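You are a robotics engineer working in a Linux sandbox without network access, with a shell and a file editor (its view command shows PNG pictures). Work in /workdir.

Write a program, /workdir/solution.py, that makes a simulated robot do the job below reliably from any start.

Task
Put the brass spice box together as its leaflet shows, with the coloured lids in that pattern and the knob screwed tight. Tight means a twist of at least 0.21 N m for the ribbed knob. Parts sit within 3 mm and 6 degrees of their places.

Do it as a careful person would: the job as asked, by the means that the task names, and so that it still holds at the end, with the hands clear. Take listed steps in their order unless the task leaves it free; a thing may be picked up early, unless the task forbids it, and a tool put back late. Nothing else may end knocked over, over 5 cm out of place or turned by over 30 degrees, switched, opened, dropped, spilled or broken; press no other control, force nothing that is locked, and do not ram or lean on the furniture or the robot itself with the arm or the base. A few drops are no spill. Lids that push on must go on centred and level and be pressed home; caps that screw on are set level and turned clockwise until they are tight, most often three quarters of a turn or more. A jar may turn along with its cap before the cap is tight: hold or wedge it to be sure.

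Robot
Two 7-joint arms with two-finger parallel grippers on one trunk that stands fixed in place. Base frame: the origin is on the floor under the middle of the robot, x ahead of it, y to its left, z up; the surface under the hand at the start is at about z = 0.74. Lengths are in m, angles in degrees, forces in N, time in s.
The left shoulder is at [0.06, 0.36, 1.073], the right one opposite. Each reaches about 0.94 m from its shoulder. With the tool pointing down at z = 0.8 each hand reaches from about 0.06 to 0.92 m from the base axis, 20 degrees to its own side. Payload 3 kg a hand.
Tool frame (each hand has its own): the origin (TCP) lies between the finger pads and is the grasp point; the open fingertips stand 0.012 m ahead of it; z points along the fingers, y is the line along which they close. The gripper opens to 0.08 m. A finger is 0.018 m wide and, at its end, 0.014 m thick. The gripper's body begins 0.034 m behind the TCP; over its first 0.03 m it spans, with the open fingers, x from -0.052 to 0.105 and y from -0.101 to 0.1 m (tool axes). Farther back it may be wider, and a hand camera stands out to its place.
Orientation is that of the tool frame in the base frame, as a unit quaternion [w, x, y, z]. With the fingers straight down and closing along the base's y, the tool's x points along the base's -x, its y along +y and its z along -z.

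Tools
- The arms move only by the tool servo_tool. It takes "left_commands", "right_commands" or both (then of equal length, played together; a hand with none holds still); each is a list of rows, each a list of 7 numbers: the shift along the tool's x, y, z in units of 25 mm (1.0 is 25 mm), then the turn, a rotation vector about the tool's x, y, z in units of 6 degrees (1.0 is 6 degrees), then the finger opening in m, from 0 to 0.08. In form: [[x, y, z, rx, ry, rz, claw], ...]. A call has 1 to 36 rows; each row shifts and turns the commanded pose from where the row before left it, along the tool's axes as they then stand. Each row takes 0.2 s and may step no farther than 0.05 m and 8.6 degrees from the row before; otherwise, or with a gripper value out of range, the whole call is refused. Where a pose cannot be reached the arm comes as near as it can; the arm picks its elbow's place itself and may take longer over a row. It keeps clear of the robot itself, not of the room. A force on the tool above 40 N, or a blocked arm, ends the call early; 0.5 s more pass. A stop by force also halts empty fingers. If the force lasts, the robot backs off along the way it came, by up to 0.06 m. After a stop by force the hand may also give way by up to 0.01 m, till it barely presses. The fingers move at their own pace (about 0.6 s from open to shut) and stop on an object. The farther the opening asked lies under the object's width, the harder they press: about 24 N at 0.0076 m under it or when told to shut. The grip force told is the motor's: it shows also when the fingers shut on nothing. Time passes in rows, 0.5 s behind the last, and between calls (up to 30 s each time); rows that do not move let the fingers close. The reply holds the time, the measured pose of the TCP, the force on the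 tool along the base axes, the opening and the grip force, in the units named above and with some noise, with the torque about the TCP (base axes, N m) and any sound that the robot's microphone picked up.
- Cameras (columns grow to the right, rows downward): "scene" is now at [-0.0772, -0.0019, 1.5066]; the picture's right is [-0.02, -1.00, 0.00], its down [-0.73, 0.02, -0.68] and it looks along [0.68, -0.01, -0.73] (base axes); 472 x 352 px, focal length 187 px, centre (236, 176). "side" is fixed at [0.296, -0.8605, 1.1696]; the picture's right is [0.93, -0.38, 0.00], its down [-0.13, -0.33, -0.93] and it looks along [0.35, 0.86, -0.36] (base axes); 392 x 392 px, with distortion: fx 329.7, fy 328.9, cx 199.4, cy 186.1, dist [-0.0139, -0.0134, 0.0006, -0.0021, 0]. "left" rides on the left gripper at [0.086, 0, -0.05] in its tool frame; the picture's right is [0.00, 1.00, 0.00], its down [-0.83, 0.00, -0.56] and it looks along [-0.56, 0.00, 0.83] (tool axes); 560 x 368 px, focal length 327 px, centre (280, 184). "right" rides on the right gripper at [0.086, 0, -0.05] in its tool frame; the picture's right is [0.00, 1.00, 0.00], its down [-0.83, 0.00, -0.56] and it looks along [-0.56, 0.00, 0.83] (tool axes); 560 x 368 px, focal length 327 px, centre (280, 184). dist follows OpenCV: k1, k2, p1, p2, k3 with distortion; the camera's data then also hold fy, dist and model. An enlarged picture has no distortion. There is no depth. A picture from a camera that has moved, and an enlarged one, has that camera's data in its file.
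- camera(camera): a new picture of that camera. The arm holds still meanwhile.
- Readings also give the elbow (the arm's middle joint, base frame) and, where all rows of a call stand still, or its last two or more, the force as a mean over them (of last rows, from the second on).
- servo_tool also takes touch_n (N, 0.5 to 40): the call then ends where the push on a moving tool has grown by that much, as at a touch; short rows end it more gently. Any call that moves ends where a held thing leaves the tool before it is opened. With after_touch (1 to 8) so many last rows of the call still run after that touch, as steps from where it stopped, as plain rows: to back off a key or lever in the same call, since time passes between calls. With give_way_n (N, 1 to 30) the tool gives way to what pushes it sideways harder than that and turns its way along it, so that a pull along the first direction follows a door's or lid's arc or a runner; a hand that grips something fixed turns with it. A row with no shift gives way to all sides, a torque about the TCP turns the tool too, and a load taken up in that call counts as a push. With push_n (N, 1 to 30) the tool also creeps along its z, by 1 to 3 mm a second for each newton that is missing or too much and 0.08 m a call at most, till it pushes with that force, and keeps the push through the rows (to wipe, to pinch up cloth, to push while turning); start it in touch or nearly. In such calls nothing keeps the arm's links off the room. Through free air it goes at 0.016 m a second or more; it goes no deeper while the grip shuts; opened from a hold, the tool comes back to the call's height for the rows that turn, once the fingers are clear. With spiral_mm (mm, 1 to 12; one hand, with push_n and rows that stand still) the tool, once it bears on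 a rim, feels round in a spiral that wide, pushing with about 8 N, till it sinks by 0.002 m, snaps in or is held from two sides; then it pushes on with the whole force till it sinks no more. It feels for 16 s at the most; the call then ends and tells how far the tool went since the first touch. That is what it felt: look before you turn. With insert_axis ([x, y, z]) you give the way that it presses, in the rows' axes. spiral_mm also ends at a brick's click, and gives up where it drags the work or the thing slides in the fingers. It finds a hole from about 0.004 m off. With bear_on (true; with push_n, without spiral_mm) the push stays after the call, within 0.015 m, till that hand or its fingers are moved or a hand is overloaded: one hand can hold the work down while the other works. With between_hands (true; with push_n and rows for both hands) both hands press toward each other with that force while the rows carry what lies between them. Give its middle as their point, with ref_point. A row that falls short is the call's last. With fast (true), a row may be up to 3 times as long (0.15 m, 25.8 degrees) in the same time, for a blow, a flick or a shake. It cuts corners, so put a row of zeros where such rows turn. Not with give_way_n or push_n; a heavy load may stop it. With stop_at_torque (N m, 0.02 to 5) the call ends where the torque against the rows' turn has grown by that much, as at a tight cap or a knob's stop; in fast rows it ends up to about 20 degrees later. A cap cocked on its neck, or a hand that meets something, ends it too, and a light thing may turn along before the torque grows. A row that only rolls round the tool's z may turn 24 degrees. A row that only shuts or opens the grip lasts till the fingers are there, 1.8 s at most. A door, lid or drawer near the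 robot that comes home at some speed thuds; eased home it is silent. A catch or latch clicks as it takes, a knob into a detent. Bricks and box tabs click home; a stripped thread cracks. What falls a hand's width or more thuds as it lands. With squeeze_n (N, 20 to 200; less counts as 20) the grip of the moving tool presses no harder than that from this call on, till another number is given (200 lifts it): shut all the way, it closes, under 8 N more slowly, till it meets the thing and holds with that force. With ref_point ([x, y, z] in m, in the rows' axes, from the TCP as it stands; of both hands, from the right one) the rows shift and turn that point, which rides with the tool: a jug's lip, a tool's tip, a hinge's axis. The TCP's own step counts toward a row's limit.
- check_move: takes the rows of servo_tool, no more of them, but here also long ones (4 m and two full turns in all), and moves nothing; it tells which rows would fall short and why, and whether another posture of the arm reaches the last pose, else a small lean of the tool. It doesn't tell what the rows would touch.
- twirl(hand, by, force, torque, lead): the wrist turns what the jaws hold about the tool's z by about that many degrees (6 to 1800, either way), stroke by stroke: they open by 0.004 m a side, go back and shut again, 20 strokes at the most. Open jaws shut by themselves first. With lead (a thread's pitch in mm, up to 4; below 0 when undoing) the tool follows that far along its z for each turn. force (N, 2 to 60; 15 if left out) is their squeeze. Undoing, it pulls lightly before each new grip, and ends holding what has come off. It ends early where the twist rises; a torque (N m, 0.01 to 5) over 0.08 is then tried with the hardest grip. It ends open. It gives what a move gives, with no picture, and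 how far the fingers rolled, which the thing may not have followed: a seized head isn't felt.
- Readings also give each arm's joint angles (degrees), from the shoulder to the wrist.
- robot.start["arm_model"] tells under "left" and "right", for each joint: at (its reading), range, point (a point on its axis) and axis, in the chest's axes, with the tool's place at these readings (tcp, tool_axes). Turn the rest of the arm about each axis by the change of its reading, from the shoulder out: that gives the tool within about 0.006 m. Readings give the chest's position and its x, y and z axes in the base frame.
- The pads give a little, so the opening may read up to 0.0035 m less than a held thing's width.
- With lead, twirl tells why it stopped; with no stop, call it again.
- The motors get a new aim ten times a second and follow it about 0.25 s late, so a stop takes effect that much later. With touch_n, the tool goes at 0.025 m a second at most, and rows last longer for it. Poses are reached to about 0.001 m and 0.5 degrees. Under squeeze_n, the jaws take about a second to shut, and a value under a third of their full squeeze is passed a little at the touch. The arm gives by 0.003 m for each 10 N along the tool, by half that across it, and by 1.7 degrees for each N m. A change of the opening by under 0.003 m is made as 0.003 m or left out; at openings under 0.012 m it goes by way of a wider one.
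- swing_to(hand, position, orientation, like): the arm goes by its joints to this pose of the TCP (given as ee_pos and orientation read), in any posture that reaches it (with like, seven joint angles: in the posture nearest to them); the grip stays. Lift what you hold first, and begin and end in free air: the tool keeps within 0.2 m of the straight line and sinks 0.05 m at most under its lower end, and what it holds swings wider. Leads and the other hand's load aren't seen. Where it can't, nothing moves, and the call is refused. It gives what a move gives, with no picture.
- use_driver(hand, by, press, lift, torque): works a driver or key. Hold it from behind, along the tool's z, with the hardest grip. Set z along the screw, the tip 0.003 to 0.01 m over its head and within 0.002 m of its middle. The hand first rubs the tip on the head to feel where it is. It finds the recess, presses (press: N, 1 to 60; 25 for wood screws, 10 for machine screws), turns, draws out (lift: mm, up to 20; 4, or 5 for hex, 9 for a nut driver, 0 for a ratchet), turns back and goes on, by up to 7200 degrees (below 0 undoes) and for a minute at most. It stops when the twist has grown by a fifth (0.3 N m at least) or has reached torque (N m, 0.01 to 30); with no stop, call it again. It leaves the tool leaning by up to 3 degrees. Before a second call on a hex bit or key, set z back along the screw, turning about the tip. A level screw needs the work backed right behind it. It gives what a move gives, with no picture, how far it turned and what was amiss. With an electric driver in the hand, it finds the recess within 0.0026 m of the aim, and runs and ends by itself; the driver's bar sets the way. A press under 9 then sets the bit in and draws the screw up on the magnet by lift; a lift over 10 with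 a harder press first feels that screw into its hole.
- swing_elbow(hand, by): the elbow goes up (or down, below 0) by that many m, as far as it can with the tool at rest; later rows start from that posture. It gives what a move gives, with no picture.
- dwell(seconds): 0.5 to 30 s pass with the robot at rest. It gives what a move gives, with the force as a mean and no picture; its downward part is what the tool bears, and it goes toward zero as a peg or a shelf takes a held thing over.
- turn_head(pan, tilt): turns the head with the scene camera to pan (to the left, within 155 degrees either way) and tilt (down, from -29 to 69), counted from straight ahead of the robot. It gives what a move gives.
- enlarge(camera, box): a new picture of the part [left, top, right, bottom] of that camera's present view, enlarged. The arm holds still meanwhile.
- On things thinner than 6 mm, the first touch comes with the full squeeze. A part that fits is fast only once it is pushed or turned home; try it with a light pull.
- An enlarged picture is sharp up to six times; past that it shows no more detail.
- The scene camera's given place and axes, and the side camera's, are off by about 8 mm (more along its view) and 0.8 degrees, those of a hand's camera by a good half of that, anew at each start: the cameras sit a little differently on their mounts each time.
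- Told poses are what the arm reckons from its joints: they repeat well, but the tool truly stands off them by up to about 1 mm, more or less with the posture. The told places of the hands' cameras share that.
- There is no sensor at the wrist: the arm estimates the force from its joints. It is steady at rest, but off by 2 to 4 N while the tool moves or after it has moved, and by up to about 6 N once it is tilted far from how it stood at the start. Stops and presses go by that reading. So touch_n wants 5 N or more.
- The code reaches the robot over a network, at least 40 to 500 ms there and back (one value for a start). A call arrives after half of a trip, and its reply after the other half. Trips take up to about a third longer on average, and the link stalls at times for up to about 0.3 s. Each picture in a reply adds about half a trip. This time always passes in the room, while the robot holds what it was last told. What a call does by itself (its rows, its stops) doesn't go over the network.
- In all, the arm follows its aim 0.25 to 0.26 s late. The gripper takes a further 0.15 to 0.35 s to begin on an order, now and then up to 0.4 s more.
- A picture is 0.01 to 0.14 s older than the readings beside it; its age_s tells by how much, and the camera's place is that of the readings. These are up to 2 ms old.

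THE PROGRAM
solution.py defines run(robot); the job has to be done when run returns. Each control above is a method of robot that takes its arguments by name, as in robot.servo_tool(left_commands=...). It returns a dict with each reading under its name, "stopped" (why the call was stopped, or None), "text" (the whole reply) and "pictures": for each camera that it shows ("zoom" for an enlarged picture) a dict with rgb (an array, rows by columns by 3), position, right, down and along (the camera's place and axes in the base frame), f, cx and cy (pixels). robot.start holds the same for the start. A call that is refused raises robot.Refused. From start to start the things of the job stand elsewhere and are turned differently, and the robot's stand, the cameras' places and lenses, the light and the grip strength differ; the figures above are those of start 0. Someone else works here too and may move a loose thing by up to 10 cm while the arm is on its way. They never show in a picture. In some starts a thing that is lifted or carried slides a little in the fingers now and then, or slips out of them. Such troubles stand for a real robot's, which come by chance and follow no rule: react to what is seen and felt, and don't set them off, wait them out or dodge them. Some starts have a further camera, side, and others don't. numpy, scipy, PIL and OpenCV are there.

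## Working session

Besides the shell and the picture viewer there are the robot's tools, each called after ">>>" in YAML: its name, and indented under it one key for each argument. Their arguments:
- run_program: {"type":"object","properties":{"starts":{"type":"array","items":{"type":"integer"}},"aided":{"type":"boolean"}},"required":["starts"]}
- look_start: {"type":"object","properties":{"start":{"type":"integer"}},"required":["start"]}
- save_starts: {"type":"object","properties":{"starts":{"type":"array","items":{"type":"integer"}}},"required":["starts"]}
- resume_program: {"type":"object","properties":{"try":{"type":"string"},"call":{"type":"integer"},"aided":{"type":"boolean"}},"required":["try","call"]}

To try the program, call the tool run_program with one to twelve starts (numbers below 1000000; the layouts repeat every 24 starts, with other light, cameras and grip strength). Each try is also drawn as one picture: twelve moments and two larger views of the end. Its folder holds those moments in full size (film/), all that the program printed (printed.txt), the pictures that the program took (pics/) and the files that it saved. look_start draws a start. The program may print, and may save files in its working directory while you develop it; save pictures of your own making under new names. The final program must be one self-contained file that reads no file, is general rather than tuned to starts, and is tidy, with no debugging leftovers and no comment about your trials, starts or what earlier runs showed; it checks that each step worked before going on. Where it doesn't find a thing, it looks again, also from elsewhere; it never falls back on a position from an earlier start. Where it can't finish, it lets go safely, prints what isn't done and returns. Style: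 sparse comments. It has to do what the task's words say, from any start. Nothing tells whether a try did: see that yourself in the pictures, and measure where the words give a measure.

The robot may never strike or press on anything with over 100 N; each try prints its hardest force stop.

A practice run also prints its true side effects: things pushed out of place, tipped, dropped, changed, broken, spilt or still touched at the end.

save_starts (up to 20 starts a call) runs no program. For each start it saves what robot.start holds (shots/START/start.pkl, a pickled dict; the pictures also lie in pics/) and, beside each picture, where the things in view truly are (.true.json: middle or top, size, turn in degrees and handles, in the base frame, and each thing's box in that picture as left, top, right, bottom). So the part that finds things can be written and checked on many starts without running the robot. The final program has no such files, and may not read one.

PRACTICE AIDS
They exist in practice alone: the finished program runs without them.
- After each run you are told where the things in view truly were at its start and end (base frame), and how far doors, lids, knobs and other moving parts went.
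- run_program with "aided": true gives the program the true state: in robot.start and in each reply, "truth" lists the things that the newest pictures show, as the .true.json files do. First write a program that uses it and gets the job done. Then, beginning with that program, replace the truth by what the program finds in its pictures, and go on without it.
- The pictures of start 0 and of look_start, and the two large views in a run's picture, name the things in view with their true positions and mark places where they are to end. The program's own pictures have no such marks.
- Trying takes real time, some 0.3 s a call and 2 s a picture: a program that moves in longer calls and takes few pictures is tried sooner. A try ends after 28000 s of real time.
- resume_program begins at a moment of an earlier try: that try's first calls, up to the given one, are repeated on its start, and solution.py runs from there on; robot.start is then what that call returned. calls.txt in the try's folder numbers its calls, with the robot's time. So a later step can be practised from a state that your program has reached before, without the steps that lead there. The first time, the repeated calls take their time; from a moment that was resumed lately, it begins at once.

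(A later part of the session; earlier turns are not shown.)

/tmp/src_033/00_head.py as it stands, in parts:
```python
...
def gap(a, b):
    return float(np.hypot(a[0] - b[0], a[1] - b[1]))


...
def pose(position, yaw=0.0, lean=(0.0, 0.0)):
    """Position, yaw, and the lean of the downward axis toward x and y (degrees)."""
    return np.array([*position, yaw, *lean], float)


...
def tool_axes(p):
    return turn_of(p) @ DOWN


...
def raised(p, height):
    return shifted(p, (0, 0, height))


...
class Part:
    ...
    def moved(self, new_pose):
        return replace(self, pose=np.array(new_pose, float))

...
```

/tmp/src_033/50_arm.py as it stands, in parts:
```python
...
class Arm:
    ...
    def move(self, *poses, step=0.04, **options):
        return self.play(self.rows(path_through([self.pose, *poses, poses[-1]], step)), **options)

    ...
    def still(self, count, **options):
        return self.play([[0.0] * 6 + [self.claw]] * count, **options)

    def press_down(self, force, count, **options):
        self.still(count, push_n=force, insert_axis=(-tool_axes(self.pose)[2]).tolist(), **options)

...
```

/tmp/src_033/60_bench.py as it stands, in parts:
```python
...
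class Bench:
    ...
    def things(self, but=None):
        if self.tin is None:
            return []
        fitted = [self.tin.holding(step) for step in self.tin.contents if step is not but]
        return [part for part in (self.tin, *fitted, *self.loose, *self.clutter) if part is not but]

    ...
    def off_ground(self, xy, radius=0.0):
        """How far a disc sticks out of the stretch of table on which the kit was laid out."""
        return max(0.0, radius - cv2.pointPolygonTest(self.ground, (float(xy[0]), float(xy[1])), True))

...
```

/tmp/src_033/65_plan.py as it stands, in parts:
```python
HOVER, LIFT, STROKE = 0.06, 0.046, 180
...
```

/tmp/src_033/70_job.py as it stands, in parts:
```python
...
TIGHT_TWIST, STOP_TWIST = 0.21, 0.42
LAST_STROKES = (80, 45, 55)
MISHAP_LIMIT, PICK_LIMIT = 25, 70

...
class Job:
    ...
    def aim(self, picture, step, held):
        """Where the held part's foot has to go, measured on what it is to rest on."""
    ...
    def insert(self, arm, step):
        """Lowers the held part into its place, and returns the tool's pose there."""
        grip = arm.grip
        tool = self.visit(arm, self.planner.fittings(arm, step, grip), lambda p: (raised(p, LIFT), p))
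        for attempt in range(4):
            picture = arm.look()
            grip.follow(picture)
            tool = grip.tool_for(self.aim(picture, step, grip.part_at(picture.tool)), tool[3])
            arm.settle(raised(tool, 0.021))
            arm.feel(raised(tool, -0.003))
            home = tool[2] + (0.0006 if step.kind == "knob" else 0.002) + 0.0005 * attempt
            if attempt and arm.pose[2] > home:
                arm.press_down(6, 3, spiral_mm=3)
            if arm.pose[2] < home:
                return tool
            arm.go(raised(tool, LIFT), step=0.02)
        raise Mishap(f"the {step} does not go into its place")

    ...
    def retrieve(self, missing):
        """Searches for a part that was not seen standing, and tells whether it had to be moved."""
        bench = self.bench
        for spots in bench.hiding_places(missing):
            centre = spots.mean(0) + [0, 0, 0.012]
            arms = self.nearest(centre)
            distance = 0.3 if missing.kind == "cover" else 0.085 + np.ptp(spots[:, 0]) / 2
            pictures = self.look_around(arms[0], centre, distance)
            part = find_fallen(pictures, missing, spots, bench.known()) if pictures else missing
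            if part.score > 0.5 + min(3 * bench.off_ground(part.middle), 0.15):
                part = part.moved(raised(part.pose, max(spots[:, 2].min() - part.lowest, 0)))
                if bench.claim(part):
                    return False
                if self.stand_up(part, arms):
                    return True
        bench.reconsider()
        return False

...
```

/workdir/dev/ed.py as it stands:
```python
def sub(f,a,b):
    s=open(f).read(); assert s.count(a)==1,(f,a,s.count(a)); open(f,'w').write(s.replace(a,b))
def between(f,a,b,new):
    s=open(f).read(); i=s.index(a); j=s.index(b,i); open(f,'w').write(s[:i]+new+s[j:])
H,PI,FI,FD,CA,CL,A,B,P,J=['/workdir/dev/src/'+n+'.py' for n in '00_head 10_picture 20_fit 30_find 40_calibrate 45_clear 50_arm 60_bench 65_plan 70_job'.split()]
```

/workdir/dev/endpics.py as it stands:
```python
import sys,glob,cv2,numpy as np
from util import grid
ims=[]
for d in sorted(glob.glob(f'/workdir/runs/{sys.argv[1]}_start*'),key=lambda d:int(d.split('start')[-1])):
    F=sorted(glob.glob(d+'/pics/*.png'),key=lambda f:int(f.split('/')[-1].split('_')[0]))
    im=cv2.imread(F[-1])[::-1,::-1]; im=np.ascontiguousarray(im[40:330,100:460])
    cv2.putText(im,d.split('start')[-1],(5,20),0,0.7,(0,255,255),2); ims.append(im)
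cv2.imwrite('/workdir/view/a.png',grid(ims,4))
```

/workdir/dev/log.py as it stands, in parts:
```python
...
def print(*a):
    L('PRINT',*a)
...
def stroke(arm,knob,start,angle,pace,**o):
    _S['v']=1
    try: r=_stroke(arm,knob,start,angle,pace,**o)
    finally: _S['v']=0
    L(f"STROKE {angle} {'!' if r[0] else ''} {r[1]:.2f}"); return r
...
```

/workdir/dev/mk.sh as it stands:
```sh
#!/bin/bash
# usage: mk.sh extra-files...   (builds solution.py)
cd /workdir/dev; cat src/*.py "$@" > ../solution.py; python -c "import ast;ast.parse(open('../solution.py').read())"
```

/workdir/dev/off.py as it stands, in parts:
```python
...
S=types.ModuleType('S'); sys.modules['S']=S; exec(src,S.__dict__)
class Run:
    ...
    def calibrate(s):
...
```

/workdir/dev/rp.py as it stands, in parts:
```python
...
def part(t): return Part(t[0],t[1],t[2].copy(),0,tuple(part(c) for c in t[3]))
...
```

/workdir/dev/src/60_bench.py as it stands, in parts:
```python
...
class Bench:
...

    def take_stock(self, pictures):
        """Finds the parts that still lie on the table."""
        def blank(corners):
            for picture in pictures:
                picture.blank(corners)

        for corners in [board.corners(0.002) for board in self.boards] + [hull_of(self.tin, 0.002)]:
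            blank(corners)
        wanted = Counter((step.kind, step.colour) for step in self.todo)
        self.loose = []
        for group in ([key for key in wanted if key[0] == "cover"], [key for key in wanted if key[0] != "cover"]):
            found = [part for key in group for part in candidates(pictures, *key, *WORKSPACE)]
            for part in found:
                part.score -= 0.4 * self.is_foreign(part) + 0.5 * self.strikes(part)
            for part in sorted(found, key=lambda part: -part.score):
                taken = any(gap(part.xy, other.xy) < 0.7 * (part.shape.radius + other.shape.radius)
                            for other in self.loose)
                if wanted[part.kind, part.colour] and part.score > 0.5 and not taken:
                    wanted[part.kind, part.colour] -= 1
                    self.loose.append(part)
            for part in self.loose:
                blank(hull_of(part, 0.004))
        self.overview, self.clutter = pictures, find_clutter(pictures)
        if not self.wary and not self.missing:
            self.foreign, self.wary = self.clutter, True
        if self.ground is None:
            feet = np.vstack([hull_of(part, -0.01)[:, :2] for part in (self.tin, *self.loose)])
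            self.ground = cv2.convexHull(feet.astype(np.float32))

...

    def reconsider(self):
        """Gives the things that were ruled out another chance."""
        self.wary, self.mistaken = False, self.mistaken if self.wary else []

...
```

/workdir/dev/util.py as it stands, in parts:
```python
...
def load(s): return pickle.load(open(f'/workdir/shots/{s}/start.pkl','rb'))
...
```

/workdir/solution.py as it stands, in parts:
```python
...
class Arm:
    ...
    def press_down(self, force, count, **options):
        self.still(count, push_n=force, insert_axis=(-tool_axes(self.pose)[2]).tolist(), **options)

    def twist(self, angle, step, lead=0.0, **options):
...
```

```bash
cd /workdir/dev && cat > /tmp/f1.py <<'E'
import sys,re; sys.path.insert(0,'/workdir/dev')
from off import *
for d,old in (('033_start121','025_start1'),('033_start122','025_start2')):
    r=Run(d); b=r.calibrate(); print(d,len(b.foreign),b.wary)
    for l in open(f'/workdir/runs/{old}/log.txt'):
        m=re.search(r'FALLEN (.*?) n(\d) at \[(.*?)\] -> \((\S+) (\S+).*lean (\d+) score (\S+) cpu \d+ T\[(.*?) ([\d.]+) \[(.*?)\]\]',l)
        if m and float(m.group(7))>0.54 and np.linalg.norm([float(v) for v in m.group(10).split()])>50:
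            xy=np.array([float(m.group(4)),float(m.group(5))])
            print(' ',m.group(1),xy.round(2),m.group(7),'post',round(min([S.gap(xy,p.xy) for p in b.foreign]+[9]),3),'off',round(b.off_ground(xy),3))
E
python /tmp/f1.py
```

```text
033_start121 193 True
  blue lid [ 0.59 -0.47] 0.58 post 0.004 off 0.097
  blue lid [ 0.55 -0.46] 0.55 post 0.015 off 0.094
  blue lid [ 0.54 -0.55] 0.55 post 0.003 off 0.188
  blue lid [ 0.6  -0.47] 0.55 post 0.005 off 0.095
  blue lid [ 0.6  -0.47] 0.58 post 0.004 off 0.096
  blue lid [ 0.62 -0.51] 0.59 post 0.004 off 0.132
  blue lid [ 0.6  -0.47] 0.55 post 0.006 off 0.094
  blue lid [ 0.59 -0.47] 0.55 post 0.006 off 0.097
  blue lid [ 0.6  -0.47] 0.55 post 0.004 off 0.095
033_start122 257 True
  green lid [ 0.77 -0.34] 0.55 post 0.004 off 0.09
  green lid [ 0.58 -0.35] 0.58 post 0.003 off 0.071
  green lid [ 0.71 -0.38] 0.56 post 0.003 off 0.122
  green lid [ 0.7  -0.36] 0.57 post 0.006 off 0.095
  green lid [ 0.77 -0.39] 0.58 post 0.002 off 0.137
  green lid [ 0.78 -0.4 ] 0.56 post 0.009 off 0.157
  green lid [ 0.77 -0.37] 0.57 post 0.005 off 0.124
  green lid [ 0.77 -0.37] 0.55 post 0.006 off 0.122
  green lid [ 0.77 -0.35] 0.57 post 0.004 off 0.103
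  green lid [ 0.77 -0.35] 0.57 post 0.006 off 0.104
  green lid [ 0.76 -0.36] 0.55 post 0.003 off 0.114
  green lid [ 0.6  -0.32] 0.56 post 0.005 off 0.048
  green lid [ 0.6  -0.32] 0.55 post 0.006 off 0.048
  green lid [ 0.79 -0.4 ] 0.58 post 0.013 off 0.157
```

```bash
cd /workdir/dev && cat > /tmp/e1.py <<'E'
import sys; sys.path.insert(0,'/workdir/dev')
from ed import *
sub(B,'''    def take_stock(self, pictures):''','''    def is_new(self, thing):
        """Whether a thing lies where the table is known to have been free of foreign things."""
        return bool(self.foreign) and all(gap(thing.xy, post.xy) > 0.04 for post in self.foreign)

    def take_stock(self, pictures):''')
sub(B,'''            self.foreign, self.wary = self.clutter, True
''','''            self.foreign, self.wary = [post for post in self.clutter if not self.is_new(post)], True
''')
sub(B,'''    def reconsider(self):''','''    def doubt(self, part):
        """How much better a find has to match where it could be a foreign thing."""
        return 0.0 if self.is_new(part) else min(3 * self.off_ground(part.middle), 0.15)

    def reconsider(self):''')
sub(J,"if part.score > 0.5 + min(3 * bench.off_ground(part.middle), 0.15):","if part.score > 0.5 + bench.doubt(part):")
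sub(J,"MISHAP_LIMIT, PICK_LIMIT = 25, 70","MISHAP_LIMIT, PICK_LIMIT = 40, 90")
sub(A,'''        self.still(count, push_n=force, insert_axis=(-tool_axes(self.pose)[2]).tolist(), **options)
''','''        return self.still(count, push_n=force, insert_axis=(-tool_axes(self.pose)[2]).tolist(), **options)

    def find_hole(self, aim):
        """Feels round from where the tool was aimed, and tells whether the held part got caught."""
        for _ in range(3):
            if "two sides" in (self.press_down(6, 3, spiral_mm=3) or ""):
                return True
            self.move(raised(aim, self.pose[2] - aim[2]), step=0.002)
        return False
''')
sub(J,'''            home = tool[2] + (0.0006 if step.kind == "knob" else 0.002) + 0.0005 * attempt
            if attempt and arm.pose[2] > home:
                arm.press_down(6, 3, spiral_mm=3)
            if arm.pose[2] < home:
                return tool
''','''            home = tool[2] + 0.002 + 0.0005 * attempt
            if step.kind == "knob":
                if arm.find_hole(tool) and arm.pose[2] < home:
                    return arm.pose
            else:
                if attempt and arm.pose[2] > home:
                    arm.press_down(6, 3, spiral_mm=3)
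                if arm.pose[2] < home:
                    return tool
''')
E
python /tmp/e1.py && sed -n '/def insert/,/def sits/p' src/70_job.py; grep -h "spiral" ../runs/037_start122/log.txt | head -3; grep -h "TEST" ../runs/03[567]_start*/log.txt | python -c "
import sys,re,numpy as np
z=[]
for l in sys.stdin:
    m=re.search(r'touch \[(.*?)\].*spiral \[(.*?)\]',l)
    if m and 'sank' in l:
        a=np.array(m.group(1).split(),float)+np.array(m.group(2).split(),float); z.append(a)
z=np.array(z); print(len(z),z.min(0),z.max(0),z.std(0))"
```

```text
    def insert(self, arm, step):
        """Lowers the held part into its place, and returns the tool's pose there."""
        grip = arm.grip
        tool = self.visit(arm, self.planner.fittings(arm, step, grip), lambda p: (raised(p, LIFT), p))
        for attempt in range(4):
            picture = arm.look()
            grip.follow(picture)
            tool = grip.tool_for(self.aim(picture, step, grip.part_at(picture.tool)), tool[3])
            arm.settle(raised(tool, 0.021))
            arm.feel(raised(tool, -0.003))
            home = tool[2] + 0.002 + 0.0005 * attempt
            if step.kind == "knob":
                if arm.find_hole(tool) and arm.pose[2] < home:
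                    return arm.pose
            else:
                if attempt and arm.pose[2] > home:
                    arm.press_down(6, 3, spiral_mm=3)
                if arm.pose[2] < home:
                    return tool
            arm.go(raised(tool, LIFT), step=0.02)
        raise Mishap(f"the {step} does not go into its place")

    def fit(self, arm, step):
        for _ in range(3):
            tool = self.insert(arm, step)
            place = step.moved(pose(arm.grip.part_at(tool).pose[:3]))
            if step.kind == "knob":
                start = arm.pose
                for _ in range(3):
                    stroke(arm, step, start, STROKE, 23, stop_at_torque=STOP_TWIST)
                place.pose[2] -= 1.5 * THREAD_PITCH
            arm.set_claw(wide_opening(step) if step.kind == "knob" else release_opening(step))
            arm.go(raised(arm.pose, HOVER), step=0.02)
            if self.sits(arm.look(), place):
                self.bench.tin.contents += (step,)
                return
            self.take(arm, place, tool)
        raise Mishap(f"the {step} does not stay in its place")

    def sits(self, picture, place, but=None):
[125 182s]     l {'push_n': 6, 'spiral_mm': 3} (0.6065 0.1014 0.8510 20.3 0.2 -0.3) F [-0.4, 0.4, 1.3] tz 0.09 op 0.0288 | stopped in row 3 (left hand): it sank and bears again, or is held from two sides; the comm
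[129 186s] TEST r2 a180 touch [-2.1 -0.4  1.4] z0.8523 spiral [ 2.4  0.6 -1.3] 8s  it sank and bears ag turn [ 0.2  0.2 -0.4] F[0.0, 1.0, -0.7]  -> ENGAGED 0.798 F[0.2, 1.9, -5.1]
[149 227s]     l {'push_n': 6, 'spiral_mm': 3} (0.6038 0.1001 0.8518 20.5 0.3 -0.4) F [0.4, -1.0, 2.7] tz 0.04 op 0.0283 | stopped in row 3 (left hand): it sank and bears again, or is held from two sides; the comm
47 [-2.5 -2.8 -1.9] [3.3 2.4 1. ] [1.48280319 1.11106619 0.77544946]
```

```bash
cd /workdir && python - <<'E'
import pickle,numpy as np,re
for d in ('037_start122','037_start123','037_start134'):
    R=pickle.load(open(f'runs/{d}/rec.pkl','rb'))
    T=[l for l in open(f'runs/{d}/log.txt') if 'TEST' in l]
    R=R[-3*len(T):]
    for k,l in enumerate(T[:9]):
        a,b=R[3*k],R[3*k+1]
        c=lambda r,n:np.array([t['centre'] for t in r['truth'] if n in t['name']][0][:2])
        m=re.search(r'touch \[(.*?)\].*spiral \[(.*?)\].*turn \[(.*?)\]',l)
        s=sum(np.array(m.group(i).split(),float) for i in (1,2))[:2]; t=s+np.array(m.group(3).split(),float)[:2]
        try: print(d[-3:],'spiral end',s.round(1),'after turn',t.round(1),'cover moved',((c(b,'cover')-c(a,'cover'))*1000).round(0))
        except Exception as e: print(e)
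E
```

```text
122 spiral end [0.3 0.2] after turn [0.5 0.4] cover moved [-2.  0.]
122 spiral end [-2.3  0.2] after turn [-0.4  0.5] cover moved [-3.  0.]
122 spiral end [-0.1  2.1] after turn [0.1 2. ] cover moved [-2.  1.]
122 spiral end [ 0.  -1.9] after turn [ 1.1 -0.9] cover moved [-1. -2.]
122 spiral end [-1.  -0.6] after turn [ 0.2 -0.1] cover moved [-2.  0.]
122 spiral end [-2.5  0.4] after turn [-2.3  0.3] cover moved [-4. -1.]
122 spiral end [ 1.  -0.5] after turn [ 1.8 -0.5] cover moved [ 0. -1.]
122 spiral end [0.6 0.1] after turn [0.8 0.4] cover moved [-1.  0.]
122 spiral end [-0.8  1.3] after turn [-0.4  1.1] cover moved [-3.  0.]
123 spiral end [-0.1  0. ] after turn [-0.  -0.1] cover moved [0. 0.]
123 spiral end [-1.8 -1. ] after turn [-2. -1.] cover moved [-2. -1.]
123 spiral end [1.5 1.3] after turn [1.  0.8] cover moved [1. 1.]
123 spiral end [-0.1  0.5] after turn [-0.2  0.4] cover moved [-1.  1.]
123 spiral end [-1.  -0.4] after turn [-1.1 -0.3] cover moved [-1.  0.]
123 spiral end [1.3 0.8] after turn [0.3 0. ] cover moved [1. 0.]
123 spiral end [0.4 0.4] after turn [-0.5 -0.1] cover moved [0. 0.]
123 spiral end [-4.3  0. ] after turn [-4.1 -0.6] cover moved [-4.  0.]
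123 spiral end [1.3 0.1] after turn [ 0.3 -0.4] cover moved [0. 0.]
134 spiral end [-0.4  0.7] after turn [0.5 1.5] cover moved [1. 0.]
```

```bash
cd /workdir/dev && cat > /tmp/e2.py <<'E'
import sys; sys.path.insert(0,'/workdir/dev')
from ed import *
sub(J,'''                start = arm.pose
                for _ in range(3):
                    stroke(arm, step, start, STROKE, 23, stop_at_torque=STOP_TWIST)
''','''                for _ in range(3):
                    stroke(arm, step, tool, STROKE, 23, stop_at_torque=STOP_TWIST)
''')
E
python /tmp/e2.py
cat > kn3.py <<'E'


_survey=Job.survey
def survey(self):
    first=not self.calibrated
    _survey(self)
    if first: self.bench.steps=self.bench.steps[-3:]
Job.survey=survey
Job.inspect_lids=lambda self:None
E
cat > /tmp/n133.py <<'E'
import sys; sys.path.insert(0,'/workdir/dev')
from off import *
r=Run('034_start133'); b=r.calibrate()
for xy in ((0.333,0.009),(0.52,0.511),(0.533,0.432)):
    p=b.steps[-1].moved(S.pose([*xy,0.74])); print(xy,b.is_new(p),b.doubt(p))
E
python /tmp/n133.py; ./mk.sh log.py kn3.py
```

```text
(0.333, 0.009) True 0.0
(0.52, 0.511) False 0.15
(0.533, 0.432) False 0.15
```

>>> run_program:
  starts: [133,115,122,125]
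  aided: true

```text
start 133: the program ran to its end; ended at 488 s after 333 calls; force stops 0; side effects: none; picture: runs/038_start133/film.png
truly, at the start (base frame, m): round spice tin middle [0.512, 0.0, 0.755], turned 117.0 degrees; spice cup middle [0.579, -0.353, 0.757], turned -103.0 degrees; spice cup middle [0.624, -0.246, 0.757], turned -13.0 degrees; spice cup middle [0.504, -0.276, 0.757], turned 43.0 degrees; spice cup middle [0.738, 0.07, 0.757], turned 20.0 degrees; spice cup middle [0.719, -0.202, 0.757], turned -138.0 degrees; spice cup middle [0.697, -0.089, 0.757], turned -28.0 degrees; spice cup middle [0.549, -0.179, 0.757], turned -76.0 degrees; white cup lid middle [0.744, -0.019, 0.75], turned -166.0 degrees; red cup lid middle [0.861, -0.347, 0.75], turned -169.0 degrees; green cup lid middle [0.783, -0.374, 0.75], turned 153.0 degrees; blue cup lid middle [0.813, -0.016, 0.75], turned 92.0 degrees; red cup lid middle [0.796, -0.219, 0.75], turned 62.0 degrees; green cup lid middle [0.651, -0.37, 0.75], turned 171.0 degrees; blue cup lid middle [0.748, -0.294, 0.75], turned -148.0 degrees; glazed cover middle [0.668, 0.251, 0.773], turned -89.0 degrees
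truly, at the end (base frame, m): round spice tin middle [0.511, 0.0, 0.755], turned 117.0 degrees; spice cup middle [0.579, -0.353, 0.757], turned -103.0 degrees; spice cup middle [0.624, -0.246, 0.757], turned -13.0 degrees; spice cup middle [0.504, -0.276, 0.757], turned 43.0 degrees; spice cup middle [0.738, 0.07, 0.757], turned 20.0 degrees; spice cup middle [0.719, -0.202, 0.757], turned -138.0 degrees; spice cup middle [0.697, -0.089, 0.757], turned -28.0 degrees; spice cup middle [0.549, -0.179, 0.757], turned -76.0 degrees; white cup lid middle [0.744, -0.019, 0.75], turned -166.0 degrees; red cup lid middle [0.861, -0.347, 0.75], turned -169.0 degrees; green cup lid middle [0.783, -0.374, 0.75], turned 153.0 degrees; blue cup lid middle [0.813, -0.016, 0.75], turned 92.0 degrees; red cup lid middle [0.796, -0.219, 0.75], turned 62.0 degrees; green cup lid middle [0.651, -0.37, 0.75], turned 171.0 degrees; blue cup lid middle [0.748, -0.294, 0.75], turned -148.0 degrees; glazed cover middle [0.51, 0.0, 0.795], turned -132.0 degrees

start 115: the program ran to its end; ended at 466 s after 262 calls; force stops 0; side effects: none; picture: runs/038_start115/film.png
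truly, at the start (base frame, m): round spice tin middle [0.535, 0.06, 0.755], turned 89.0 degrees; spice cup middle [0.503, -0.132, 0.757], turned 83.0 degrees; spice cup middle [0.669, -0.101, 0.757], turned 98.0 degrees; spice cup middle [0.469, -0.237, 0.757], turned 19.0 degrees; spice cup middle [0.935, -0.271, 0.757], turned 1.0 degrees; spice cup middle [0.369, -0.283, 0.757], turned -155.0 degrees; spice cup middle [0.585, -0.098, 0.757], turned 34.0 degrees; spice cup middle [0.692, 0.106, 0.757], turned -144.0 degrees; white cup lid middle [0.692, 0.003, 0.75], turned 120.0 degrees; red cup lid middle [0.735, -0.084, 0.75], turned 161.0 degrees; green cup lid middle [0.785, -0.25, 0.75], turned 137.0 degrees; blue cup lid middle [0.76, 0.056, 0.75], turned -89.0 degrees; red cup lid middle [0.682, -0.186, 0.75], turned 33.0 degrees; green cup lid middle [0.692, -0.279, 0.75], turned -173.0 degrees; blue cup lid middle [0.568, -0.273, 0.75], turned -71.0 degrees; glazed cover middle [0.544, 0.286, 0.773], turned -96.0 degrees
truly, at the end (base frame, m): round spice tin middle [0.534, 0.058, 0.755], turned 89.0 degrees; spice cup middle [0.503, -0.132, 0.757], turned 83.0 degrees; spice cup middle [0.669, -0.101, 0.757], turned 98.0 degrees; spice cup middle [0.469, -0.237, 0.757], turned 19.0 degrees; spice cup middle [0.935, -0.271, 0.757], turned 1.0 degrees; spice cup middle [0.369, -0.283, 0.757], turned -155.0 degrees; spice cup middle [0.585, -0.098, 0.757], turned 34.0 degrees; spice cup middle [0.692, 0.106, 0.757], turned -144.0 degrees; white cup lid middle [0.692, 0.003, 0.75], turned 120.0 degrees; red cup lid middle [0.735, -0.084, 0.75], turned 161.0 degrees; green cup lid middle [0.785, -0.25, 0.75], turned 137.0 degrees; blue cup lid middle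 [0.76, 0.056, 0.75], turned -89.0 degrees; red cup lid middle [0.682, -0.186, 0.75], turned 33.0 degrees; green cup lid middle [0.692, -0.279, 0.75], turned -173.0 degrees; blue cup lid middle [0.568, -0.273, 0.75], turned -71.0 degrees; glazed cover middle [0.534, 0.057, 0.795], turned -137.0 degrees

start 122: the program ran to its end; ended at 396 s after 245 calls; force stops 0; side effects: none; picture: runs/038_start122/film.png
truly, at the start (base frame, m): round spice tin middle [0.607, 0.1, 0.755], turned -90.0 degrees; spice cup middle [0.465, -0.032, 0.757], turned 80.0 degrees; spice cup middle [0.642, -0.077, 0.757], turned -115.0 degrees; spice cup middle [0.578, -0.23, 0.757], turned 91.0 degrees; spice cup middle [0.67, -0.25, 0.757], turned -140.0 degrees; spice cup middle [0.44, -0.2, 0.757], turned 147.0 degrees; spice cup middle [0.463, -0.277, 0.757], turned 53.0 degrees; spice cup middle [0.335, 0.002, 0.757], turned 99.0 degrees; white cup lid middle [0.751, 0.204, 0.75], turned -22.0 degrees; red cup lid middle [0.638, -0.165, 0.75], turned -117.0 degrees; green cup lid middle [0.772, 0.015, 0.75], turned 8.0 degrees; blue cup lid middle [0.443, 0.063, 0.75], turned 39.0 degrees; red cup lid middle [0.755, -0.122, 0.75], turned -76.0 degrees; green cup lid middle [0.778, -0.224, 0.75], turned -124.0 degrees; blue cup lid middle [0.74, -0.055, 0.75], turned -102.0 degrees; glazed cover middle [0.632, 0.346, 0.773], turned -89.0 degrees
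truly, at the end (base frame, m): round spice tin middle [0.606, 0.1, 0.755], turned -90.0 degrees; spice cup middle [0.465, -0.032, 0.757], turned 80.0 degrees; spice cup middle [0.642, -0.077, 0.757], turned -115.0 degrees; spice cup middle [0.578, -0.23, 0.757], turned 91.0 degrees; spice cup middle [0.67, -0.25, 0.757], turned -140.0 degrees; spice cup middle [0.44, -0.2, 0.757], turned 147.0 degrees; spice cup middle [0.463, -0.277, 0.757], turned 53.0 degrees; spice cup middle [0.335, 0.002, 0.757], turned 99.0 degrees; white cup lid middle [0.751, 0.204, 0.75], turned -22.0 degrees; red cup lid middle [0.638, -0.165, 0.75], turned -117.0 degrees; green cup lid middle [0.772, 0.015, 0.75], turned 8.0 degrees; blue cup lid middle [0.443, 0.063, 0.75], turned 39.0 degrees; red cup lid middle [0.755, -0.122, 0.75], turned -76.0 degrees; green cup lid middle [0.778, -0.224, 0.75], turned -124.0 degrees; blue cup lid middle [0.74, -0.055, 0.75], turned -102.0 degrees; glazed cover middle [0.604, 0.1, 0.795], turned -135.0 degrees

start 125: the program ran to its end; ended at 378 s after 249 calls; force stops 0; side effects: none; picture: runs/038_start125/film.png
truly, at the start (base frame, m): round spice tin middle [0.58, 0.008, 0.755], turned -83.0 degrees; spice cup middle [0.417, -0.062, 0.757], turned 146.0 degrees; spice cup middle [0.693, -0.145, 0.757], turned -171.0 degrees; spice cup middle [0.53, -0.265, 0.757], turned -19.0 degrees; spice cup middle [0.741, -0.053, 0.757], turned -73.0 degrees; spice cup middle [0.722, -0.262, 0.757], turned 126.0 degrees; spice cup middle [0.554, -0.351, 0.757], turned 85.0 degrees; spice cup middle [0.645, -0.276, 0.757], turned 102.0 degrees; white cup lid middle [0.909, -0.257, 0.75], turned -85.0 degrees;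 red cup lid middle [0.375, -0.24, 0.75], turned 159.0 degrees; green cup lid middle [0.552, -0.184, 0.75], turned -15.0 degrees; blue cup lid middle [0.76, 0.069, 0.75], turned 51.0 degrees; red cup lid middle [0.83, -0.277, 0.75], turned 24.0 degrees; green cup lid middle [0.667, -0.349, 0.75], turned -34.0 degrees; blue cup lid middle [0.761, -0.171, 0.75], turned 105.0 degrees; glazed cover middle [0.607, 0.245, 0.773], turned -90.0 degrees
truly, at the end (base frame, m): round spice tin middle [0.579, 0.007, 0.755], turned -83.0 degrees; spice cup middle [0.417, -0.062, 0.757], turned 146.0 degrees; spice cup middle [0.693, -0.145, 0.757], turned -171.0 degrees; spice cup middle [0.53, -0.265, 0.757], turned -19.0 degrees; spice cup middle [0.741, -0.053, 0.757], turned -73.0 degrees; spice cup middle [0.722, -0.262, 0.757], turned 126.0 degrees; spice cup middle [0.554, -0.351, 0.757], turned 85.0 degrees; spice cup middle [0.645, -0.276, 0.757], turned 102.0 degrees; white cup lid middle [0.909, -0.257, 0.75], turned -85.0 degrees; red cup lid middle [0.375, -0.24, 0.75], turned 159.0 degrees; green cup lid middle [0.552, -0.184, 0.75], turned -15.0 degrees; blue cup lid middle [0.76, 0.069, 0.75], turned 51.0 degrees; red cup lid middle [0.83, -0.277, 0.75], turned 24.0 degrees; green cup lid middle [0.667, -0.349, 0.75], turned -34.0 degrees; blue cup lid middle [0.761, -0.171, 0.75], turned 105.0 degrees; glazed cover middle [0.58, 0.007, 0.795], turned -132.0 degrees
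```

```bash
cd /workdir && for d in runs/038_*; do echo == $d; grep -E "PRINT|IN knob|spiral|STROKE|END|Trace|locate (knob|cover)" $d/log.txt | cut -c1-170 | awk '/STROKE/{printf "%s%s ",$5,$6; next} {print}' | tail -22; done; cd dev; python endpics.py 038
```

```text
== runs/038_start115
[58 105s]   locate cover (0.5437 0.2855 0.7403 0.0 0.0 0.0) moved [-0.3  1.5  0.3] score 0.77 like 0.58 T[err -0.3 -0.5 dz 0.3 tilt 0]
[62 110s]   locate cover (0.5436 0.2857 0.7401 0.0 0.0 0.0) moved [-0.   0.2 -0.2] score 0.77 like 0.49 T[err -0.4 -0.3 dz 0.1 tilt 0]
[68 119s]   locate cover (0.5435 0.2856 0.7400 0.0 0.0 0.0) moved [-0.3 -0.3 -0.1] score 0.60 like 0.89 T[err -0.5 -0.4 dz -0.0 tilt 0]
[79 134s]   locate cover (0.5367 0.0596 0.7623 0.0 0.0 0.0) moved [ 1.1  0.5 -0.1] score 0.69 like 0.16 T[err 0.7 -0.4 dz 0.3 tilt 0]
[97 157s]   locate cover (0.5366 0.0598 0.7619 -90.8 0.0 0.0) moved [ 1.2  0.7 -0.8] score 0.68 like 0.15 T[err 0.6 -0.2 dz -0.1 tilt 0]
[106 171s]   locate knob (0.7666 0.2427 0.7400 0.0 0.0 0.0) moved [ 0.6  0.7 -0. ] score 0.88 like 1.00 
[110 176s]   locate knob (0.7668 0.2429 0.7403 0.0 0.0 0.0) moved [0.2 0.2 0.3] score 0.74 like 1.00 
[116 185s]   locate knob (0.7669 0.2421 0.7394 0.0 0.0 0.0) moved [ 0.2 -0.6 -0.9] score 0.72 like 1.00 
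[120 190s]   locate cover (0.5362 0.0595 0.7623 -90.5 0.0 0.0) moved [0.5 0.2 0. ] score 0.66 like 0.12 T[err 0.2 -0.5 dz 0.3 tilt 0]
[124 204s]     l {'push_n': 6, 'spiral_mm': 3} (0.5351 0.0585 0.8508 13.4 0.3 -0.2) F [-1.0, 1.1, -0.1] tz -0.02 op 0.0289 | stopped in row 3 (left hand): it sank and bea
[124 204s] IN knob (0.5351 0.0585 0.8508 13.4 0.3 -0.2) off [0. 0. 0.] room 18.3
0.13 -0.12 -0.02 [146 243s]   locate knob (0.5354 0.0578 0.8260 0.0 0.0 0.0) moved [-0.4 -0.4  0.7] score 0.85 like 0.68 
[160 261s]   locate cover (0.5353 0.0576 0.7622 -90.7 0.0 0.0) moved [-0.3 -1.3  0.2] score 0.77 like 0.16 T[err 0.3 -0.4 dz 0.2 tilt 0]
-0.01 0.27 0.01 -0.02 -0.02 -0.03 -0.02 -0.02 0.01 -0.01 0.07 !0.03 0.32 0.30 0.28 [256 452s]   locate cover (0.5342 0.0564 0.7623 -90.6 0.0 0.0) moved [-0.2 -0.4  0.3] score 0.74 like 0.19 T[err 0.2 -0.6 dz 0.3 tilt 0]
[256 452s]   locate knob (0.5347 0.0566 0.8202 -90.6 0.0 0.0) moved [0.5 0.2 0.9] score 0.87 like 0.59 
[262 466s] PRINT The spice box is put together, and its knob is tightened with 0.32 N m.
[262 466s] END todo [] tight 0.32 cpu 24
== runs/038_start122
[58 94s]   locate cover (0.6312 0.3478 0.7399 0.0 0.0 0.0) moved [ 3.2 -2.2 -0.1] score 0.74 like 0.78 T[err -0.8 1.8 dz -0.1 tilt 0]
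[62 98s]   locate cover (0.6310 0.3479 0.7396 0.0 0.0 0.0) moved [-0.2  0.1 -0.3] score 0.69 like 0.71 T[err -1.0 1.9 dz -0.4 tilt 0]
[65 103s]   locate cover (0.6308 0.3476 0.7393 0.0 0.0 0.0) moved [-0.2 -0.2 -0.3] score 0.66 like 0.58 T[err -1.2 1.6 dz -0.7 tilt 0]
[74 114s]   locate cover (0.6074 0.1012 0.7618 0.0 0.0 0.0) moved [ 0.5 -0.2 -0. ] score 0.69 like 0.41 T[err 0.4 2.2 dz -0.2 tilt 0]
[91 134s]   locate cover (0.6071 0.1012 0.7620 -90.1 0.0 0.0) moved [ 0.   0.  -0.1] score 0.67 like 0.38 T[err 0.1 2.2 dz -0.0 tilt 0]
[102 148s]   locate knob (0.8229 0.3598 0.7397 0.0 0.0 0.0) moved [-3.1  0.8 -0.3] score 0.83 like 1.00 
[105 150s]   locate knob (0.8229 0.3600 0.7395 0.0 0.0 0.0) moved [-0.   0.2 -0.1] score 0.77 like 1.00 
[111 158s]   locate knob (0.8233 0.3591 0.7393 0.0 0.0 0.0) moved [ 0.6 -0.6 -0.3] score 0.55 like 1.00 
[115 162s]   locate cover (0.6061 0.1017 0.7618 -89.9 0.0 0.0) moved [-0.8  0.   0. ] score 0.68 like 0.28 T[err -0.9 1.7 dz -0.2 tilt 0]
[121 174s]     l {'push_n': 6, 'spiral_mm': 3} (0.6061 0.1010 0.8500 20.3 -0.1 -0.0) F [-1.6, -1.5, 1.5] tz 0.07 op 0.029 | stopped in row 3 (left hand): it sank and bear
[121 174s] IN knob (0.6061 0.1010 0.8500 20.3 -0.1 -0.0) off [0. 0. 0.] room 18.1
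0.04 -0.06 0.00 [142 209s]   locate knob (0.6046 0.1001 0.8257 0.0 0.0 0.0) moved [-2.5 -1.1  0.2] score 0.84 like 0.76 
[151 223s]   locate cover (0.6048 0.1007 0.7613 -90.1 0.0 0.0) moved [-1.6 -0.5 -0.7] score 0.77 like 0.27 T[err -0.2 1.7 dz -0.7 tilt 0]
0.06 0.01 0.02 -0.01 -0.03 0.01 -0.02 -0.08 0.10 !0.09 0.36 0.15 0.34 [239 383s]   locate cover (0.6038 0.1010 0.7617 -90.0 0.0 0.0) moved [-1.9 -0.6 -0.3] score 0.78 like 0.30 T[err -0.2 1.0 dz -0.3 tilt 0]
[239 383s]   locate knob (0.6039 0.1009 0.8202 -90.0 0.0 0.0) moved [ 0.1 -0.   1.5] score 0.73 like 0.76 
[245 396s] PRINT The spice box is put together, and its knob is tightened with 0.36 N m.
[245 396s] END todo [] tight 0.36 cpu 25
== runs/038_start125
[58 89s]   locate cover (0.6057 0.2447 0.7397 0.0 0.0 0.0) moved [-4.3  2.7 -0.3] score 0.81 like 0.56 T[err -1.3 -0.3 dz -0.3 tilt 0]
[62 92s]   locate cover (0.6059 0.2448 0.7396 0.0 0.0 0.0) moved [ 0.2  0.  -0.1] score 0.69 like 0.50 T[err -1.1 -0.2 dz -0.4 tilt 0]
[68 99s]   locate cover (0.6051 0.2442 0.7389 0.0 0.0 0.0) moved [-0.2  0.2 -0.7] score 0.66 like 0.56 T[err -0.9 0.2 dz -1.1 tilt 0]
[79 112s]   locate cover (0.5790 0.0070 0.7616 0.0 0.0 0.0) moved [ 0.1 -0.8 -0.2] score 0.74 like 0.29 T[err -1.0 0.0 dz -0.4 tilt 0]
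[94 128s]   locate cover (0.5791 0.0070 0.7616 -82.4 0.0 0.0) moved [ 0.1 -0.1 -0.1] score 0.72 like 0.20 T[err -0.9 0.0 dz -0.4 tilt 0]
[103 138s]   locate knob (0.7540 0.2129 0.7393 0.0 0.0 0.0) moved [ 0.   0.9 -0.7] score 0.80 like 1.00 
[105 140s]   locate knob (0.7540 0.2132 0.7392 0.0 0.0 0.0) moved [-0.1  0.3 -0. ] score 0.77 like 0.99 
[111 146s]   locate knob (0.7541 0.2130 0.7390 0.0 0.0 0.0) moved [-0.  -0.4 -0.2] score 0.70 like 0.60 
[115 150s]   locate cover (0.5786 0.0055 0.7617 -82.4 0.0 0.0) moved [-0.7 -1.6 -0.5] score 0.76 like 0.16 T[err -1.4 -1.5 dz -0.3 tilt 0]
[120 164s]     l {'push_n': 6, 'spiral_mm': 3} (0.5778 0.0065 0.8493 11.3 0.2 0.0) F [-0.3, 0.0, -0.5] tz -0.01 op 0.0292 | stopped in row 3 (left hand): it sank and bear
[120 164s] IN knob (0.5778 0.0065 0.8493 11.3 0.2 0.0) off [0. 0. 0.] room 17.6
-0.02 0.00 -0.01 [142 196s]   locate knob (0.5771 0.0064 0.8251 0.0 0.0 0.0) moved [-1.3  0.2  0.5] score 0.86 like 0.66 
[151 209s]   locate cover (0.5769 0.0064 0.7615 -82.6 0.0 0.0) moved [-1.9 -0.8 -0.5] score 0.78 like 0.14 T[err -1.1 -0.6 dz -0.5 tilt 0]
-0.04 -0.04 0.00 -0.07 -0.03 -0.02 -0.03 -0.03 0.07 !-0.22 0.32 0.38 0.23 [243 366s]   locate cover (0.5782 0.0059 0.7617 -82.8 0.0 0.0) moved [-0.4 -0.7 -0.3] score 0.78 like 0.23 T[err -1.8 -1.1 dz -0.3 tilt 0]
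[243 366s]   locate knob (0.5784 0.0060 0.8196 -82.8 0.0 0.0) moved [0.2 0.2 0.9] score 0.87 like 0.74 
[249 378s] PRINT The spice box is put together, and its knob is tightened with 0.38 N m.
[249 378s] END todo [] tight 0.38 cpu 24
== runs/038_start133
[58 94s]   locate cover (0.6673 0.2508 0.7394 0.0 0.0 0.0) moved [-2.7  2.8 -0.6] score 0.76 like 0.71 T[err -0.7 -0.2 dz -0.6 tilt 0]
[60 96s]   locate cover (0.6671 0.2507 0.7392 0.0 0.0 0.0) moved [-0.2 -0.1 -0.2] score 0.69 like 0.63 T[err -0.9 -0.3 dz -0.8 tilt 0]
[63 100s]   locate cover (0.6668 0.2508 0.7391 0.0 0.0 0.0) moved [-0.5 -0.2 -0.1] score 0.77 like 0.98 T[err -1.2 -0.2 dz -0.9 tilt 0]
[75 115s]   locate cover (0.5119 -0.0005 0.7614 0.0 0.0 0.0) moved [ 0.2 -0.1 -0.2] score 0.70 like 0.32 T[err -0.1 0.5 dz -0.6 tilt 0]
[113 159s]   locate cover (0.5121 -0.0004 0.7613 -62.7 0.0 0.0) moved [ 0.   0.1 -0.1] score 0.67 like 0.30 T[err 0.1 0.6 dz -0.7 tilt 0]
[123 172s]   locate knob (0.8075 0.1563 0.7393 0.0 0.0 0.0) moved [ 2.5  1.3 -0.7] score 0.93 like 1.00 
[127 176s]   locate knob (0.8075 0.1561 0.7394 0.0 0.0 0.0) moved [ 0.  -0.2  0.2] score 0.82 like 1.00 
[130 180s]   locate knob (0.8069 0.1555 0.7395 0.0 0.0 0.0) moved [-0.6 -0.5  0. ] score 0.88 like 0.60 
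[131 182s] PRINT Looking again, as the knob slipped out of the fingers.
[160 214s]   locate knob (0.8081 0.1553 0.7398 0.0 0.0 0.0) moved [ 0.1  0.3 -0.2] score 0.88 like 1.00 
[164 218s]   locate knob (0.8077 0.1558 0.7394 0.0 0.0 0.0) moved [-0.4  0.5 -0.4] score 0.86 like 1.00 
[170 225s]   locate knob (0.8069 0.1559 0.7405 0.0 0.0 0.0) moved [-0.8 -0.2  1.1] score 0.92 like 0.60 
[174 230s]   locate cover (0.5113 -0.0009 0.7614 -62.6 0.0 0.0) moved [-0.6 -0.8  0. ] score 0.74 like 0.12 T[err -0.7 0.1 dz -0.6 tilt 0]
[177 238s]     l {'push_n': 6, 'spiral_mm': 3} (0.5103 0.0003 0.8525 7.3 -0.5 -0.0) F [0.9, -1.6, 0.5] tz -0.15 op 0.0285 | stopped in row 3 (left hand): it sank and bear
[177 238s] IN knob (0.5103 0.0003 0.8525 7.3 -0.5 -0.0) off [0. 0. 0.] room 19.2
-0.11 -0.03 -0.04 [195 268s]   locate knob (0.5097 -0.0002 0.8253 0.0 0.0 0.0) moved [ 0.2 -0.1  1.9] score 0.85 like 0.76 
[202 269s] PRINT Looking again, as the right hand finds no clear way.
[238 316s]   locate cover (0.5103 0.0001 0.7613 -62.5 0.0 0.0) moved [-0.7 -0.2 -0.7] score 0.81 like 0.14 T[err -0.7 0.1 dz -0.7 tilt 0]
0.06 -0.03 0.05 -0.01 0.02 -0.06 0.02 0.00 0.08 !-0.10 0.35 0.36 0.33 [327 475s]   locate cover (0.5103 -0.0001 0.7613 -62.9 0.0 0.0) moved [-0.6 -0.  -0.7] score 0.77 like 0.15 T[err 0.3 -0.1 dz -0.7 tilt 0]
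[327 475s]   locate knob (0.5107 -0.0004 0.8199 -62.9 0.0 0.0) moved [ 0.4 -0.4  1.6] score 0.88 like 0.37 
[333 488s] PRINT The spice box is put together, and its knob is tightened with 0.36 N m.
[333 488s] END todo [] tight 0.36 cpu 27
```

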